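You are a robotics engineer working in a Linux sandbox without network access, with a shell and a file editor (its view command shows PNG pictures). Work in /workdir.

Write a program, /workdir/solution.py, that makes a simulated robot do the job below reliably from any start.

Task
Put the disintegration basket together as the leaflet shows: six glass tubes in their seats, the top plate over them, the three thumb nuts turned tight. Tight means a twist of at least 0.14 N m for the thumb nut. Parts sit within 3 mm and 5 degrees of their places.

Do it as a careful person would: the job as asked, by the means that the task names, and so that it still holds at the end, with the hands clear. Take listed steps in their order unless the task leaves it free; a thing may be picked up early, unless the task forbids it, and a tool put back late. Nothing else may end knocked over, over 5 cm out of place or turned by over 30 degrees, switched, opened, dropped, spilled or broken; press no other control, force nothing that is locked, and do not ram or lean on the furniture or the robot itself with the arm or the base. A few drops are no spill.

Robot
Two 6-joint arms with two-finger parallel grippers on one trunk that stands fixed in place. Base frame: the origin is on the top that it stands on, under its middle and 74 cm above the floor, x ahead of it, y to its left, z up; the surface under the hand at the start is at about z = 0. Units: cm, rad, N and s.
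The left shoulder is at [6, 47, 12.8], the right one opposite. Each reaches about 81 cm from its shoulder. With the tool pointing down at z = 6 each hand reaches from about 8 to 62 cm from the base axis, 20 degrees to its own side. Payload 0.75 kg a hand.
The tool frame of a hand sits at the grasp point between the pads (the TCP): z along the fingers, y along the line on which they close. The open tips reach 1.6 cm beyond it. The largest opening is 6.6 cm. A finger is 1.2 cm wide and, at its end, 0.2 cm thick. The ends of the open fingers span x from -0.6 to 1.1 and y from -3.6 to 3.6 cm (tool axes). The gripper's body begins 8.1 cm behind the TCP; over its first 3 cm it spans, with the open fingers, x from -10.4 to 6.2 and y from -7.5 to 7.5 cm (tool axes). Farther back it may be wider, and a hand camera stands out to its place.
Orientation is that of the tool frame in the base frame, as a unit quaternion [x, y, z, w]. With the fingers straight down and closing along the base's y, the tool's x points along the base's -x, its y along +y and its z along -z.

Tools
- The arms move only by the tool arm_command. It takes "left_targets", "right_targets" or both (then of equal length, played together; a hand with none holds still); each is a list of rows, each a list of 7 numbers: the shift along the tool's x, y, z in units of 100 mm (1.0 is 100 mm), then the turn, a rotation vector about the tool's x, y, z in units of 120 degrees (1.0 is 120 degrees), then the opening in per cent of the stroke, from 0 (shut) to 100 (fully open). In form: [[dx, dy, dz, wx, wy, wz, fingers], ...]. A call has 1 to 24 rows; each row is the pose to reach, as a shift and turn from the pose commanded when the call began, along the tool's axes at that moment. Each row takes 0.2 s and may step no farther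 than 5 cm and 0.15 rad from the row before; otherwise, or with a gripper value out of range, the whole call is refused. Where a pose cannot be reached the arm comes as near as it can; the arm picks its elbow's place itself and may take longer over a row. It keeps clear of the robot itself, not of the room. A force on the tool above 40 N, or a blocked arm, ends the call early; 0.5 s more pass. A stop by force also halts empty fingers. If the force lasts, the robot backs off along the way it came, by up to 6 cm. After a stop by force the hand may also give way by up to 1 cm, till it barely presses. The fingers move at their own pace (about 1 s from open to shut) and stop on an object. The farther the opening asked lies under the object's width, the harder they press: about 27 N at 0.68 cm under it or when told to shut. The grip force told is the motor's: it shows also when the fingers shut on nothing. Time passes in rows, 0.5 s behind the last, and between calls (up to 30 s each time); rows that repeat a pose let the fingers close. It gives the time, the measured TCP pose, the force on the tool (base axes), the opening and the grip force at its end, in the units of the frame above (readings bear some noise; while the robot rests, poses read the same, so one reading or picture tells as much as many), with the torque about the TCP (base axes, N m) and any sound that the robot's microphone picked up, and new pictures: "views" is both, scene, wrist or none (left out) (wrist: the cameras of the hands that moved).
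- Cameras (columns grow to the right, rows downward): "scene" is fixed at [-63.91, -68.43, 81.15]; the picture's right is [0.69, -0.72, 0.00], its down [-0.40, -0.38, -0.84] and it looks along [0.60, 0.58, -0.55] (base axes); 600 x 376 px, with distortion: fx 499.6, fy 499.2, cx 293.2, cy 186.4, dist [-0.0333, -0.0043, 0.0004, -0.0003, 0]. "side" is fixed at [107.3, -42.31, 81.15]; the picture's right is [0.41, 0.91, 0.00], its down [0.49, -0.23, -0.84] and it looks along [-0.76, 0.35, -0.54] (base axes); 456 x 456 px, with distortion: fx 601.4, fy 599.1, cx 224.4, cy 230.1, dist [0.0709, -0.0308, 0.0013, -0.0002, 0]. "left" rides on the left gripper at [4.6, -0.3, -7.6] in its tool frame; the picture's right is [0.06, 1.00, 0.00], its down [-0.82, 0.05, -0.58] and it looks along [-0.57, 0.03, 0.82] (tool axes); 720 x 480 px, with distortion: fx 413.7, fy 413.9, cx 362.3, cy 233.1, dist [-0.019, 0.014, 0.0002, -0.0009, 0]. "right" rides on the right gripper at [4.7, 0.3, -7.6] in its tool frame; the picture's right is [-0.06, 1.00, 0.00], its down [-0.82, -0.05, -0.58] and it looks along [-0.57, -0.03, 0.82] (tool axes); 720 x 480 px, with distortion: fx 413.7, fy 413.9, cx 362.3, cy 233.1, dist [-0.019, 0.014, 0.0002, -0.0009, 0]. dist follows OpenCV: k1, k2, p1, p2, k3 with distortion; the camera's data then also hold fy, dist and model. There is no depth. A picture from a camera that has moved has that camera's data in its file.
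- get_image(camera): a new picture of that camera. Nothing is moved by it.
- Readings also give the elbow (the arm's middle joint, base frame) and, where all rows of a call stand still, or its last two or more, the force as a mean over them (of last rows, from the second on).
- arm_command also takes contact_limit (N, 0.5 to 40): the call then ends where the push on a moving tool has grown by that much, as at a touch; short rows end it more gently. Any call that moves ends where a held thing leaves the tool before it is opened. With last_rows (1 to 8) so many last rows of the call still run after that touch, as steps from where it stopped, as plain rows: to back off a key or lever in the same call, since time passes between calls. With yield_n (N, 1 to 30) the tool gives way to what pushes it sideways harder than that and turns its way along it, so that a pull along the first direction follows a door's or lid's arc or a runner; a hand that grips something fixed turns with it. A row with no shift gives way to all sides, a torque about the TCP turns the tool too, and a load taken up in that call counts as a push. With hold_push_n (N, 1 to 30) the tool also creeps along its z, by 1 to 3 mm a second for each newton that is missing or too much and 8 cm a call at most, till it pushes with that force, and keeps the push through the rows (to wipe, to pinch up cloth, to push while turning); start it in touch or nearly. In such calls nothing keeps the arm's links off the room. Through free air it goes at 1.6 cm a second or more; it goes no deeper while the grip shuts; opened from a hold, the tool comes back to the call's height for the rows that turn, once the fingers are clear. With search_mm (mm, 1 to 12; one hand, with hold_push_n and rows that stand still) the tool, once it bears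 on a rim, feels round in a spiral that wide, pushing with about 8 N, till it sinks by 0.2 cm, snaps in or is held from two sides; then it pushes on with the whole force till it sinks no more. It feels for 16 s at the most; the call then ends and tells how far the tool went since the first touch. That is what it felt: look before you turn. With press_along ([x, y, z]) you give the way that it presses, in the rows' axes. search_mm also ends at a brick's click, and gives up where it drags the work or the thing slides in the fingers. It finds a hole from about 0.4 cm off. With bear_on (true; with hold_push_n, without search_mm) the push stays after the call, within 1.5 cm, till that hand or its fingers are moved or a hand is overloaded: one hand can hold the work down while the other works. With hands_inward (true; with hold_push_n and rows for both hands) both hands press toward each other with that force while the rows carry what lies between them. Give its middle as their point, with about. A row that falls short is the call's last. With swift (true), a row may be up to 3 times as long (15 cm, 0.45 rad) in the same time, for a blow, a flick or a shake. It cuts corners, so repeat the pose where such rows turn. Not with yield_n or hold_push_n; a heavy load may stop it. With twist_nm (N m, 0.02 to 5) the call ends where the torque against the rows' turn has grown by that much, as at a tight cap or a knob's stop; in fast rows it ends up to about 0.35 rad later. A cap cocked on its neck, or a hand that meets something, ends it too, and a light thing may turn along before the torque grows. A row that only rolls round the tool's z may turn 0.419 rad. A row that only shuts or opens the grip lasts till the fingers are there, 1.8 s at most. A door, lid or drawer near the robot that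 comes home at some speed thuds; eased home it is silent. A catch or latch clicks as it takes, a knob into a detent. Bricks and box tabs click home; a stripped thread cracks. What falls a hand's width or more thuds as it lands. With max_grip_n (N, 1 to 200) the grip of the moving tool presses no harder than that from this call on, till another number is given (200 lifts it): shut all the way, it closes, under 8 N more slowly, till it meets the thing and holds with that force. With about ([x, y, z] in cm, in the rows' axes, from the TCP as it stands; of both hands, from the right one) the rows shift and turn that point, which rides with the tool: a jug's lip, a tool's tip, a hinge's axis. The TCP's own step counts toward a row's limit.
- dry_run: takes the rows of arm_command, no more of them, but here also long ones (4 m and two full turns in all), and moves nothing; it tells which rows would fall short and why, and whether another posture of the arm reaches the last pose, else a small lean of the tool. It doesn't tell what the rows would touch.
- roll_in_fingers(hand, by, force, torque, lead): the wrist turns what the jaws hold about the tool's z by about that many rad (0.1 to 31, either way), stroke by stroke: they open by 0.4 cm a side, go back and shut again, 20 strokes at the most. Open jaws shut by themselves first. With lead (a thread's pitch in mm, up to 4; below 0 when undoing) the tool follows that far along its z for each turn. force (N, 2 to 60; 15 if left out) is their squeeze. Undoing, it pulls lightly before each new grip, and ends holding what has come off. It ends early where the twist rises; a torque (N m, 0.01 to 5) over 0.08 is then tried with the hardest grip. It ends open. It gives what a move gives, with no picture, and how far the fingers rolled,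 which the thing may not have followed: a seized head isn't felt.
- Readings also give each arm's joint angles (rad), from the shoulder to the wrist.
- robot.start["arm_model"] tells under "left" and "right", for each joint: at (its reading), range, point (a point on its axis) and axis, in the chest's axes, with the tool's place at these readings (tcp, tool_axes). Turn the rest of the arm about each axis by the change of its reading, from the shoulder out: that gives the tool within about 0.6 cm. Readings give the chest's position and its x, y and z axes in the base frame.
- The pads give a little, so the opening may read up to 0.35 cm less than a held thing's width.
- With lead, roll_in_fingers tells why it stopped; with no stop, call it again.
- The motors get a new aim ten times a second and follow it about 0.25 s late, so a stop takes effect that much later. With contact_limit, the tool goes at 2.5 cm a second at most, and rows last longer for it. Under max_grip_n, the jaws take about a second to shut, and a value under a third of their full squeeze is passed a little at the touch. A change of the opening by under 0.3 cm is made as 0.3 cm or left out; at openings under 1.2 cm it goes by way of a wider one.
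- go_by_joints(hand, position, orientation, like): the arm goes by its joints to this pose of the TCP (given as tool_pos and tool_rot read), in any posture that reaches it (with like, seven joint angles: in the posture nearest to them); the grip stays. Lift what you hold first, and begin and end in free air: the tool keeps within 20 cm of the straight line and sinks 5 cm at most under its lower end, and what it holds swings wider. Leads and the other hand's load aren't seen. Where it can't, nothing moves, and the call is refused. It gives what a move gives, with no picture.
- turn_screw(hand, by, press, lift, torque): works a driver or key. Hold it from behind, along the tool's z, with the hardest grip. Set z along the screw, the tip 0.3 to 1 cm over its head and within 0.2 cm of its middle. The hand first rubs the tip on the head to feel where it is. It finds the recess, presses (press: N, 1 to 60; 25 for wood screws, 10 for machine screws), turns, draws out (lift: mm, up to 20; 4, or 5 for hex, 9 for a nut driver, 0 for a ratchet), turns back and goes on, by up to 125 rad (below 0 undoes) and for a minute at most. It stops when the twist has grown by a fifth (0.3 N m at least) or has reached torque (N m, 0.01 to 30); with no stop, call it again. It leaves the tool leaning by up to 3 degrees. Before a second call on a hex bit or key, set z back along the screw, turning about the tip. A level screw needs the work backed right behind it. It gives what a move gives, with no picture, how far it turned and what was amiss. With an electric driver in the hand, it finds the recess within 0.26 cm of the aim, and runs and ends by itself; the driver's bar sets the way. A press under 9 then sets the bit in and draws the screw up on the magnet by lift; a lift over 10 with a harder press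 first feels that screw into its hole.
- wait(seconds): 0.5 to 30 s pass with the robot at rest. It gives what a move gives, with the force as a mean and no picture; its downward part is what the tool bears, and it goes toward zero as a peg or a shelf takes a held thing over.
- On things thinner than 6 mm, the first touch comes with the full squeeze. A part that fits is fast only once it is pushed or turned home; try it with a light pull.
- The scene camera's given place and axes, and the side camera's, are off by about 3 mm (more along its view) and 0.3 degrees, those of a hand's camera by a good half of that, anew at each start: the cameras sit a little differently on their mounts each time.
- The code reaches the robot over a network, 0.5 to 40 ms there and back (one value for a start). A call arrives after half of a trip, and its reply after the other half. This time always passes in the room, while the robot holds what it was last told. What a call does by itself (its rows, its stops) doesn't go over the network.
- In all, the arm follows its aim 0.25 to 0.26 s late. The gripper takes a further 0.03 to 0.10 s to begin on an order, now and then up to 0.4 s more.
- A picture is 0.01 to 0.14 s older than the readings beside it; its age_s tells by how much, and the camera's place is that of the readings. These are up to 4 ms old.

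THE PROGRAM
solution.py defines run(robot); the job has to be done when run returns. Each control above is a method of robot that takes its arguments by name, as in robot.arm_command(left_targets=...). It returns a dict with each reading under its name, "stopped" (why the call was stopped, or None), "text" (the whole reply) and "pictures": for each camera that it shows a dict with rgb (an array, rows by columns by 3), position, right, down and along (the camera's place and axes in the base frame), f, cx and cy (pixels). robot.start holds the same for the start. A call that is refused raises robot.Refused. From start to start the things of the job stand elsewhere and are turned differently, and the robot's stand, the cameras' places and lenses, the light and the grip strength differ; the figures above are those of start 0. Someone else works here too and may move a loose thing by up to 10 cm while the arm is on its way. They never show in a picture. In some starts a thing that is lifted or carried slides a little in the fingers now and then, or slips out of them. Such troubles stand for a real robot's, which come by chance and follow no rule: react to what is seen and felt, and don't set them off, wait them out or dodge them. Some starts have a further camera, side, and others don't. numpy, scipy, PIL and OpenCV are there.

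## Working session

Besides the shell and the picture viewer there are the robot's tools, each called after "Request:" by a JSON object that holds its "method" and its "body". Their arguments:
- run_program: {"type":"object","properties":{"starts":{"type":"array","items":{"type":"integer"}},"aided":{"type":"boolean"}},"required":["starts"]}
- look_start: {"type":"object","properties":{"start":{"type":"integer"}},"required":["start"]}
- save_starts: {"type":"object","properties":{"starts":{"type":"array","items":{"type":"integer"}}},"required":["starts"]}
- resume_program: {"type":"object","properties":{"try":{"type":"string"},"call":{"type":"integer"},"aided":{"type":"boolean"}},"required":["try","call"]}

Start 0 reads:
clock: 0.0
left_tool_pos: [31.65, 27.36, 32.4]
left_tool_rot: [0.001, 1.0, 0.003, -0.004]
left_contact_force: [-0.2, 0.1, -0.7]
left_ft_torque: [0.01, -0.04, 0.03]
left_opening: 6.6
left_grasp_force: 0.0
left_joint angles: [0.653, -0.066, 0.0, 1.323, 0.0, 1.897, 0.649]
left_elbow: [9.2, 44.62, 43.1]
right_tool_pos: [35.14, -2.75, 21.58]
right_tool_rot: [-0.003, 1.0, -0.006, -0.004]
right_contact_force: [-1.2, -1.8, -1.1]
right_ft_torque: [0.03, -0.09, -0.03]
right_opening: 6.6
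right_grasp_force: 0.0
right_joint angles: [0.988, 0.846, 0.0, 0.264, 0.002, 2.046, 0.983]
right_elbow: [20.5, -24.91, 28.2]
chest position: [0.0, -0.01, 12.82]
chest axes: [[1.0, -0.0002, 0.0], [0.0002, 1.0, 0.0], [0.0, 0.0, 1.0]]
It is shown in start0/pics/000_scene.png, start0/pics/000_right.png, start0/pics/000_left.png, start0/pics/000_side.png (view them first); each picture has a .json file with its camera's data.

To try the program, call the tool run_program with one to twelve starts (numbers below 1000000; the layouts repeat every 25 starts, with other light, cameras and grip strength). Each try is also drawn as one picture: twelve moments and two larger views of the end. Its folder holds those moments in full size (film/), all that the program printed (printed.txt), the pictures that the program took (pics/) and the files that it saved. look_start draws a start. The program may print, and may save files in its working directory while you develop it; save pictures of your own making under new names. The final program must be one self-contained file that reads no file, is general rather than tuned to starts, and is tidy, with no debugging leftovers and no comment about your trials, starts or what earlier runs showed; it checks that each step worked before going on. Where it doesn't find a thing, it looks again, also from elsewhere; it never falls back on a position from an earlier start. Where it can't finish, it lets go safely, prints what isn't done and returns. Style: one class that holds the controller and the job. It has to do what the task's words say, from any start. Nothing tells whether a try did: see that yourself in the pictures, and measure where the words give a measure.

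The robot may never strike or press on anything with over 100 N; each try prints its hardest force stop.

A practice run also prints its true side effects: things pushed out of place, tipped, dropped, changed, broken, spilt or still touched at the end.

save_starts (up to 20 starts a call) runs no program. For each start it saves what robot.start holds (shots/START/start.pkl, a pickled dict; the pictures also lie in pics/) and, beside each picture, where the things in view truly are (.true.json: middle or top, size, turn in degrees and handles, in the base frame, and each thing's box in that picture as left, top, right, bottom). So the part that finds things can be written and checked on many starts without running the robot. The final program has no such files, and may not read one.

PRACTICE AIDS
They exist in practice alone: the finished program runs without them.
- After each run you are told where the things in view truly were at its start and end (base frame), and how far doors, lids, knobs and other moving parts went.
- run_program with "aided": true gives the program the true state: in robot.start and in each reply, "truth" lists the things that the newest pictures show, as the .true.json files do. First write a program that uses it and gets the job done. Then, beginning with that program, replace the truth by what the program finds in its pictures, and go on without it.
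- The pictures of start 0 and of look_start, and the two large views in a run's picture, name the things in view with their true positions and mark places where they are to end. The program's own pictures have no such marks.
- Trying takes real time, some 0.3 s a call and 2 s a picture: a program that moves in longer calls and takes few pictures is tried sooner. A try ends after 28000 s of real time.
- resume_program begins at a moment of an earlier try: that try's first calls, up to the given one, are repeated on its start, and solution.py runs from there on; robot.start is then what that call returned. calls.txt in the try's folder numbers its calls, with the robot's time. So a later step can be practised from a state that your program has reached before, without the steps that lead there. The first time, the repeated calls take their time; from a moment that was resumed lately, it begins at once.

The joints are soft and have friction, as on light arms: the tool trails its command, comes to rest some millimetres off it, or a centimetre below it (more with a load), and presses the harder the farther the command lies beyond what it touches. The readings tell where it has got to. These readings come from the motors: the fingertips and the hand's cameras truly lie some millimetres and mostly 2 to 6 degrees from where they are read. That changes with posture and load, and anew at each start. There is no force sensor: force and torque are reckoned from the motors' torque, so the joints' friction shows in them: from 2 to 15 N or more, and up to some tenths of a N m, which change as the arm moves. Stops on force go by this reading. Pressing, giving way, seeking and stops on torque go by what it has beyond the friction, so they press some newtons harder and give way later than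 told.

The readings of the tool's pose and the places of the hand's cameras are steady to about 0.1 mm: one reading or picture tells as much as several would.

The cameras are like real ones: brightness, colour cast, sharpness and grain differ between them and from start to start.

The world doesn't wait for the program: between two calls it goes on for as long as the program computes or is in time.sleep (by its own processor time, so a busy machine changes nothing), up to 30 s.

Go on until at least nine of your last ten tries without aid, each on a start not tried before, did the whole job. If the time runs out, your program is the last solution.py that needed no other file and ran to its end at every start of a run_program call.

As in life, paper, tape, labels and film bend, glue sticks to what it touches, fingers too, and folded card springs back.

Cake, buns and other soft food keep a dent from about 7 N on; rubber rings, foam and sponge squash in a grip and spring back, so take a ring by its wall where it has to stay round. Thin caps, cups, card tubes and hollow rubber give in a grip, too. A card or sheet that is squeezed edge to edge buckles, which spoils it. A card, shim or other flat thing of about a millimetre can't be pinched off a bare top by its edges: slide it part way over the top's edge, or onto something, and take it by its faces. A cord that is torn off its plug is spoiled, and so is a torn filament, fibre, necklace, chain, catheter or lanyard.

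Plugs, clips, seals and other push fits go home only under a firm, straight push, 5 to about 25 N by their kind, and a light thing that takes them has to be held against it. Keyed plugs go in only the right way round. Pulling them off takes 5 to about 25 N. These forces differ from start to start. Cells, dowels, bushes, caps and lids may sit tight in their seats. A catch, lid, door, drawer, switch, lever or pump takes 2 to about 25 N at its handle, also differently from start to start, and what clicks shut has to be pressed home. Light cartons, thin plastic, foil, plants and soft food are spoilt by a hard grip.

```bash
cd /workdir; ls -laR . | head -50; nproc; python3 -c "import cv2,scipy,numpy;print(cv2.__version__,scipy.__version__,numpy.__version__)"; for f in start0/pics/*.json; do echo $f; cat $f; echo; done
```

```text
.:
total 16
drwxr-xr-x  4 agent agent 4096 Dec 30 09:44 .
drwxr-xr-x 22 root  root  4096 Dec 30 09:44 ..
drwxr-xr-x  2 agent agent 4096 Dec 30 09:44 pics
drwxr-xr-x  3 agent agent 4096 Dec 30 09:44 start0

./pics:
total 8
drwxr-xr-x 2 agent agent 4096 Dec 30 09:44 .
drwxr-xr-x 4 agent agent 4096 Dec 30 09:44 ..

./start0:
total 12
drwxr-xr-x 3 agent agent 4096 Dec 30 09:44 .
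drwxr-xr-x 4 agent agent 4096 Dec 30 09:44 ..
drwxr-xr-x 2 agent agent 4096 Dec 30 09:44 pics

./start0/pics:
total 1656
drwxr-xr-x 2 agent agent   4096 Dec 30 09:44 .
drwxr-xr-x 3 agent agent   4096 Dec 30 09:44 ..
-rw-r--r-- 1 agent agent    272 Jan  1  1970 000_left.json
-rw-r--r-- 1 agent agent 476136 Jan  1  1970 000_left.png
-rw-r--r-- 1 agent agent    272 Jan  1  1970 000_right.json
-rw-r--r-- 1 agent agent 509250 Jan  1  1970 000_right.png
-rw-r--r-- 1 agent agent    277 Jan  1  1970 000_scene.json
-rw-r--r-- 1 agent agent 356967 Jan  1  1970 000_scene.png
-rw-r--r-- 1 agent agent    274 Jan  1  1970 000_side.json
-rw-r--r-- 1 agent agent 319450 Jan  1  1970 000_side.png
2
4.12.0 1.16.1 2.3.5
start0/pics/000_left.json
{"position": [27.13, 26.99, 40.14], "right": [-0.0575, 0.9983, 0.0085], "down": [0.8222, 0.0426, 0.5676], "along": [0.5663, 0.0396, -0.8233], "f": 413.7, "cx": 362.3, "cy": 233.1, "fy": 413.9, "dist": [-0.019, 0.014, 0.0002, -0.0009, 0], "model": "radial", "age_s": 0.016}
start0/pics/000_right.json
{"position": [30.6, -2.49, 29.16], "right": [0.054, 0.9984, -0.0118], "down": [0.8223, -0.0378, 0.5678], "along": [0.5665, -0.0405, -0.8231], "f": 413.7, "cx": 362.3, "cy": 233.1, "fy": 413.9, "dist": [-0.019, 0.014, 0.0002, -0.0009, 0], "model": "radial", "age_s": 0.022}
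start0/pics/000_scene.json
{"position": [-63.91, -68.43, 81.15], "right": [0.6913, -0.7226, 0.0], "down": [-0.3954, -0.3783, -0.8369], "along": [0.6047, 0.5786, -0.5473], "f": 499.6, "cx": 293.2, "cy": 186.4, "fy": 499.2, "dist": [-0.0333, -0.0043, 0.0004, -0.0003, 0], "model": "radial", "age_s": 0.086}
start0/pics/000_side.json
{"position": [107.3, -42.31, 81.15], "right": [0.4148, 0.9099, 0.0], "down": [0.4944, -0.2254, -0.8395], "along": [-0.7639, 0.3483, -0.5433], "f": 601.4, "cx": 224.4, "cy": 230.1, "fy": 599.1, "dist": [0.0709, -0.0308, 0.0013, -0.0002, 0], "model": "radial", "age_s": 0.085}
```

View /workdir/start0/pics/000_scene.png

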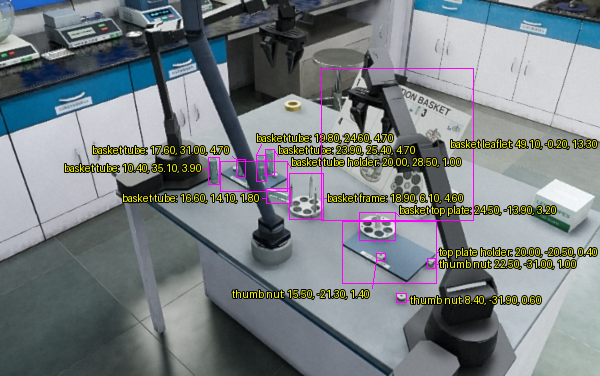

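View /workdir/start0/pics/000_right.png

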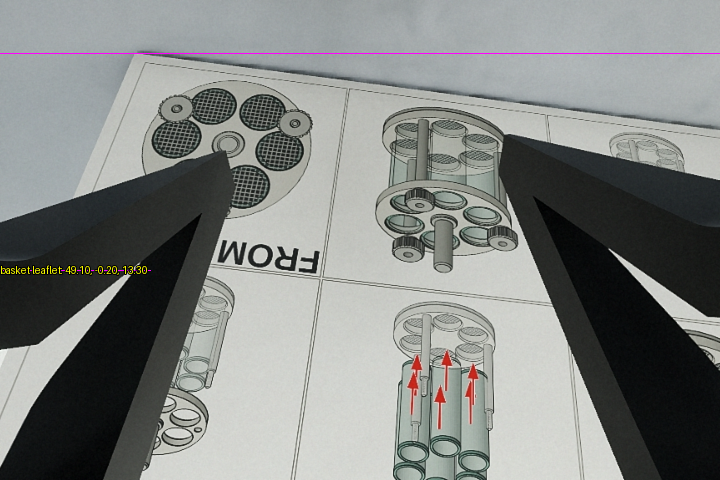

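View /workdir/start0/pics/000_left.png

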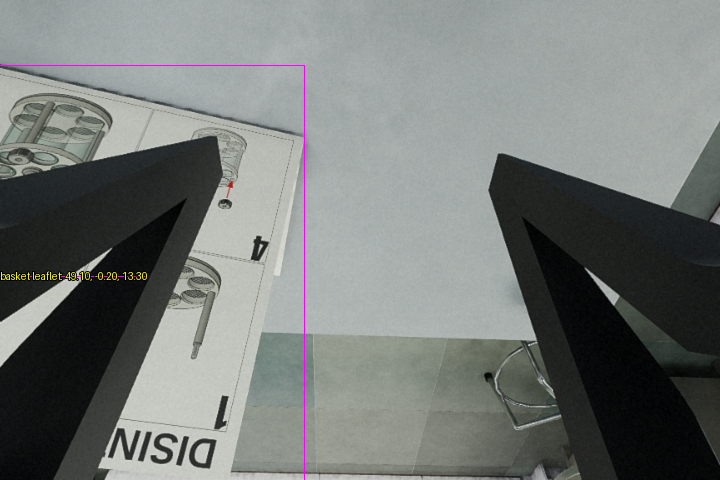

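View /workdir/start0/pics/000_side.png

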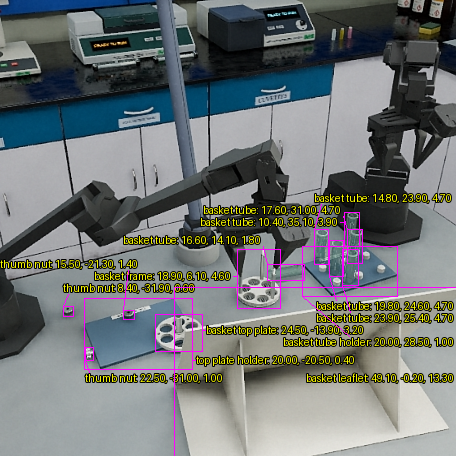

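Request:
{"method": "save_starts", "body": {"starts": [0,1,2,3,4,5,6,7,8,9,10,11,12]}}

```text
shots/0: start.pkl, pics/000_scene.true.json, pics/000_right.true.json, pics/000_left.true.json, pics/000_side.true.json
shots/1: start.pkl, pics/000_scene.true.json, pics/000_right.true.json, pics/000_left.true.json, pics/000_side.true.json
shots/2: start.pkl, pics/000_scene.true.json, pics/000_right.true.json, pics/000_left.true.json, pics/000_side.true.json
shots/3: start.pkl, pics/000_scene.true.json, pics/000_right.true.json, pics/000_left.true.json, pics/000_side.true.json
shots/4: start.pkl, pics/000_scene.true.json, pics/000_right.true.json, pics/000_left.true.json, pics/000_side.true.json
shots/5: start.pkl, pics/000_scene.true.json, pics/000_right.true.json, pics/000_left.true.json, pics/000_side.true.json
shots/6: start.pkl, pics/000_scene.true.json, pics/000_right.true.json, pics/000_left.true.json, pics/000_side.true.json
shots/7: start.pkl, pics/000_scene.true.json, pics/000_right.true.json, pics/000_left.true.json, pics/000_side.true.json
shots/8: start.pkl, pics/000_scene.true.json, pics/000_right.true.json, pics/000_left.true.json, pics/000_side.true.json
shots/9: start.pkl, pics/000_scene.true.json, pics/000_right.true.json, pics/000_left.true.json, pics/000_side.true.json
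shots/10: start.pkl, pics/000_scene.true.json, pics/000_right.true.json, pics/000_left.true.json, pics/000_side.true.json
shots/11: start.pkl, pics/000_scene.true.json, pics/000_right.true.json, pics/000_left.true.json, pics/000_side.true.json
shots/12: start.pkl, pics/000_scene.true.json, pics/000_right.true.json, pics/000_left.true.json, pics/000_side.true.json
```

Request:
{"method": "look_start", "body": {"start": 1}}

```text
clock: 0.0
left_tool_pos: [31.52, 27.52, 30.39]
left_tool_rot: [0.001, 1.0, 0.004, -0.004]
left_contact_force: [1.1, -0.4, -0.4]
left_ft_torque: [0.03, 0.0, -0.04]
left_opening: 6.6
left_grasp_force: 0.1
left_joint angles: [0.653, -0.091, 0.0, 1.421, -0.002, 1.826, 0.649]
left_elbow: [8.59, 45.0, 43.19]
right_tool_pos: [28.9, 0.73, 21.64]
right_tool_rot: [-0.002, 1.0, -0.007, -0.003]
right_contact_force: [-1.4, -3.5, -2.0]
right_ft_torque: [0.24, -0.11, -0.02]
right_opening: 6.6
right_grasp_force: 0.1
right_joint angles: [1.124, 0.85, 0.0, 0.253, 0.002, 2.053, 1.121]
right_elbow: [17.49, -23.11, 28.1]
chest position: [-0.0, 0.01, 12.8]
chest axes: [[1.0, -0.0002, 0.0], [0.0002, 1.0, 0.0], [0.0, 0.0, 1.0]]
pictures: runs/002_start1/pics/000_scene.png, runs/002_start1/pics/000_right.png, runs/002_start1/pics/000_left.png, runs/002_start1/pics/000_side.png
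```

```bash
cd /workdir; ls shots/0 shots/0/pics; cat shots/0/pics/000_scene.true.json; echo; python3 -c "
import pickle
s=pickle.load(open('shots/0/start.pkl','rb'))
for k,v in s.items():
    if k=='pictures':
        for c,p in v.items(): print(c,{a:(b if a!='rgb' else b.shape) for a,b in p.items()})
    else: print(k,':',v)
"
```

```text
shots/0:
pics
start.pkl

shots/0/pics:
000_left.json
000_left.png
000_left.true.json
000_right.json
000_right.png
000_right.true.json
000_scene.json
000_scene.png
000_scene.true.json
000_side.json
000_side.png
000_side.true.json
{"time_s": 0.0, "things": [{"name": "basket frame", "centre": [18.9, 6.1, 4.6], "size": [9.2, 9.2, 9.2], "yaw": 51.0, "tilt": 0, "foot_top_z": [0.0, 9.2], "box": [289, 173, 323, 219]}, {"name": "basket tube", "centre": [10.4, 35.1, 3.9], "size": [2.5, 2.5, 7.8], "yaw": -117.0, "tilt": 0, "foot_top_z": [0.0, 7.8], "box": [208, 157, 219, 184]}, {"name": "basket tube", "centre": [17.6, 31.0, 4.7], "size": [2.5, 2.5, 7.8], "yaw": 21.0, "tilt": 0, "foot_top_z": [0.8, 8.6], "box": [236, 159, 245, 177]}, {"name": "basket tube", "centre": [19.8, 24.6, 4.7], "size": [2.5, 2.5, 7.8], "yaw": -4.0, "tilt": 0, "foot_top_z": [0.8, 8.6], "box": [256, 155, 266, 181]}, {"name": "basket tube", "centre": [23.9, 25.4, 4.7], "size": [2.5, 2.5, 7.8], "yaw": -173.0, "tilt": 0, "foot_top_z": [0.8, 8.6], "box": [265, 149, 274, 175]}, {"name": "basket tube", "centre": [16.6, 14.1, 1.8], "size": [2.5, 2.5, 7.8], "yaw": 180.0, "tilt": 81, "foot_top_z": [-0.2, 3.8], "box": [266, 188, 290, 203]}, {"name": "basket tube", "centre": [14.8, 23.9, 4.7], "size": [2.5, 2.5, 7.8], "yaw": 28.0, "tilt": 0, "foot_top_z": [0.8, 8.6]}, {"name": "basket top plate", "centre": [24.5, -13.9, 3.2], "size": [9.2, 9.2, 4.7], "yaw": 163.0, "tilt": 0, "foot_top_z":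 [0.8, 5.5], "box": [359, 212, 395, 240]}, {"name": "thumb nut", "centre": [8.4, -31.9, 0.6], "size": [2.0, 1.9, 1.2], "yaw": 158.0, "tilt": 0, "foot_top_z": [0.0, 1.2], "box": [396, 293, 406, 302]}, {"name": "thumb nut", "centre": [22.5, -31.0, 1.0], "size": [2.0, 1.9, 1.2], "yaw": 174.0, "tilt": 90, "foot_top_z": [-0.3, 2.2], "box": [427, 258, 435, 268]}, {"name": "thumb nut", "centre": [15.5, -21.3, 1.4], "size": [2.0, 1.9, 1.2], "yaw": -13.0, "tilt": 0, "foot_top_z": [0.8, 2.0], "box": [376, 253, 385, 260]}, {"name": "basket leaflet", "centre": [49.1, -0.2, 13.3], "size": [42.0, 19.3, 26.5], "yaw": -101.0, "tilt": 0, "foot_top_z": [0.0, 26.5], "box": [321, 68, 473, 220]}, {"name": "top plate holder", "centre": [20.0, -20.5, 0.4], "size": [19.0, 12.8, 0.8], "yaw": -90.0, "tilt": 0, "foot_top_z": [0.0, 0.8], "box": [342, 221, 436, 283]}, {"name": "basket tube holder", "centre": [20.0, 28.5, 1.0], "size": [17.0, 12.0, 2.0], "yaw": -90.0, "tilt": 0, "foot_top_z": [0.0, 2.0], "box": [220, 161, 287, 191]}]}
stopped : None
text : clock: 0.0
left_tool_pos: [31.65, 27.36, 32.4]
left_tool_rot: [0.001, 1.0, 0.003, -0.004]
left_contact_force: [-0.2, 0.1, -0.7]
left_ft_torque: [0.01, -0.04, 0.03]
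left_opening: 6.6
left_grasp_force: 0.0
left_joint angles: [0.653, -0.066, 0.0, 1.323, 0.0, 1.897, 0.649]
left_elbow: [9.2, 44.62, 43.1]
right_tool_pos: [35.14, -2.75, 21.58]
right_tool_rot: [-0.003, 1.0, -0.006, -0.004]
right_contact_force: [-1.2, -1.8, -1.1]
right_ft_torque: [0.03, -0.09, -0.03]
right_opening: 6.6
right_grasp_force: 0.0
right_joint angles: [0.988, 0.846, 0.0, 0.264, 0.002, 2.046, 0.983]
right_elbow: [20.5, -24.91, 28.2]
chest position: [0.0, -0.01, 12.82]
chest axes: [[1.0, -0.0002, 0.0], [0.0002, 1.0, 0.0], [0.0, 0.0, 1.0]]
clock : 0.0
left_tool_pos : [31.65, 27.36, 32.4]
left_tool_rot : [0.001, 1.0, 0.003, -0.004]
left_contact_force : [-0.2, 0.1, -0.7]
left_ft_torque : [0.01, -0.04, 0.03]
left_opening : 6.6
left_grasp_force : 0.0
left_joint angles : [0.653, -0.066, 0.0, 1.323, 0.0, 1.897, 0.649]
left_elbow : [9.2, 44.62, 43.1]
right_tool_pos : [35.14, -2.75, 21.58]
right_tool_rot : [-0.003, 1.0, -0.006, -0.004]
right_contact_force : [-1.2, -1.8, -1.1]
right_ft_torque : [0.03, -0.09, -0.03]
right_opening : 6.6
right_grasp_force : 0.0
right_joint angles : [0.988, 0.846, 0.0, 0.264, 0.002, 2.046, 0.983]
right_elbow : [20.5, -24.91, 28.2]
chest position : [0.0, -0.01, 12.82]
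chest axes : [[1.0, -0.0002, 0.0], [0.0002, 1.0, 0.0], [0.0, 0.0, 1.0]]
scene {'position': array([-63.91, -68.43,  81.15]), 'right': array([ 0.6913, -0.7226,  0.    ]), 'down': array([-0.3954, -0.3783, -0.8369]), 'along': array([ 0.6047,  0.5786, -0.5473]), 'f': 499.6, 'cx': 293.2, 'cy': 186.4, 'fy': 499.2, 'dist': array([-0.0333, -0.0043,  0.0004, -0.0003,  0.    ]), 'model': 'radial', 'age_s': 0.086, 'rgb': (376, 600, 3)}
right {'position': array([30.6 , -2.49, 29.16]), 'right': array([ 0.054 ,  0.9984, -0.0118]), 'down': array([ 0.8223, -0.0378,  0.5678]), 'along': array([ 0.5665, -0.0405, -0.8231]), 'f': 413.7, 'cx': 362.3, 'cy': 233.1, 'fy': 413.9, 'dist': array([-0.019 ,  0.014 ,  0.0002, -0.0009,  0.    ]), 'model': 'radial', 'age_s': 0.022, 'rgb': (480, 720, 3)}
left {'position': array([27.13, 26.99, 40.14]), 'right': array([-0.0575,  0.9983,  0.0085]), 'down': array([0.8222, 0.0426, 0.5676]), 'along': array([ 0.5663,  0.0396, -0.8233]), 'f': 413.7, 'cx': 362.3, 'cy': 233.1, 'fy': 413.9, 'dist': array([-0.019 ,  0.014 ,  0.0002, -0.0009,  0.    ]), 'model': 'radial', 'age_s': 0.016, 'rgb': (480, 720, 3)}
side {'position': array([107.3 , -42.31,  81.15]), 'right': array([0.4148, 0.9099, 0.    ]), 'down': array([ 0.4944, -0.2254, -0.8395]), 'along': array([-0.7639,  0.3483, -0.5433]), 'f': 601.4, 'cx': 224.4, 'cy': 230.1, 'fy': 599.1, 'dist': array([ 0.0709, -0.0308,  0.0013, -0.0002,  0.    ]), 'model': 'radial', 'age_s': 0.085, 'rgb': (456, 456, 3)}
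arm_model : {'left': {'at': [0.65328, -0.06545, 0.0, 1.32226, -0.00035, 1.89665, 0.64996], 'range': [[-3.05433, 3.05433], [-1.81514, 1.22173], [0.0, 0.0], [0.03491, 3.10669], [-3.05433, 3.05433], [-1.8326, 2.19911], [-3.05433, 3.05433]], 'point': [[6.0, 47.0, -4.8], [6.0, 47.0, 0.0], [6.0, 47.0, 0.0], [9.16, 44.58, 30.33], [24.27, 33.02, 36.5], [31.82, 27.24, 39.59], [31.72, 27.32, 29.12]], 'axis': [[0.0, 0.0, -1.0], [0.6077, 0.7941, 0.0], [0.0, 0.0, 0.0], [0.6077, 0.7941, 0.0], [-0.7553, 0.578, -0.3088], [0.6077, 0.7942, 0.0003], [0.0094, -0.0075, 0.9999]], 'slides': [False, False, False, False, False, False, False], 'tcp': [31.64, 27.39, 19.62], 'tool_axes': [[-1.0, 0.0024, 0.0086], [0.0025, 1.0, 0.0075], [-0.0086, 0.0075, -0.9999]]}, 'right': {'at': [0.98838, 0.84631, 0.0, 0.26424, 0.0014, 2.04587, 0.98279], 'range': [[-3.05433, 3.05433], [-1.81514, 1.22173], [0.0, 0.0], [0.03491, 3.10669], [-3.05433, 3.05433], [-1.8326, 2.19911], [-3.05433, 3.05433]], 'point': [[6.0, -47.0, -4.8], [6.0, -47.0, 0.0], [6.0, -47.0, 0.0], [20.53, -24.94, 15.42], [30.38, -9.98, 24.31], [35.31, -2.49, 28.75], [35.22, -2.62, 18.27]], 'axis': [[0.0, 0.0, 1.0], [-0.8351, 0.55, 0.0], [0.0, 0.0, 0.0], [-0.8351, 0.55, 0.0], [0.4928, 0.7483, 0.4441], [-0.8355, 0.5495, 0.0012], [-0.0092, -0.0118, -0.9999]], 'slides': [False, False, False, False, False, False, False], 'tcp': [35.14, -2.73, 8.78], 'tool_axes': [[-1.0, -0.0054, 0.0085], [-0.0055, 0.9999, -0.0118], [-0.0084, -0.0118, -0.9999]]}}
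```

Request:
{"method": "save_starts", "body": {"starts": [13,14,15,16,17,18,19,20,21,22,23,24]}}

```text
shots/13: start.pkl, pics/000_scene.true.json, pics/000_right.true.json, pics/000_left.true.json, pics/000_side.true.json
shots/14: start.pkl, pics/000_scene.true.json, pics/000_right.true.json, pics/000_left.true.json, pics/000_side.true.json
shots/15: start.pkl, pics/000_scene.true.json, pics/000_right.true.json, pics/000_left.true.json, pics/000_side.true.json
shots/16: start.pkl, pics/000_scene.true.json, pics/000_right.true.json, pics/000_left.true.json, pics/000_side.true.json
shots/17: start.pkl, pics/000_scene.true.json, pics/000_right.true.json, pics/000_left.true.json, pics/000_side.true.json
shots/18: start.pkl, pics/000_scene.true.json, pics/000_right.true.json, pics/000_left.true.json, pics/000_side.true.json
shots/19: start.pkl, pics/000_scene.true.json, pics/000_right.true.json, pics/000_left.true.json, pics/000_side.true.json
shots/20: start.pkl, pics/000_scene.true.json, pics/000_right.true.json, pics/000_left.true.json, pics/000_side.true.json
shots/21: start.pkl, pics/000_scene.true.json, pics/000_right.true.json, pics/000_left.true.json, pics/000_side.true.json
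shots/22: start.pkl, pics/000_scene.true.json, pics/000_right.true.json, pics/000_left.true.json, pics/000_side.true.json
shots/23: start.pkl, pics/000_scene.true.json, pics/000_right.true.json, pics/000_left.true.json, pics/000_side.true.json
shots/24: start.pkl, pics/000_scene.true.json, pics/000_right.true.json, pics/000_left.true.json, pics/000_side.true.json
```

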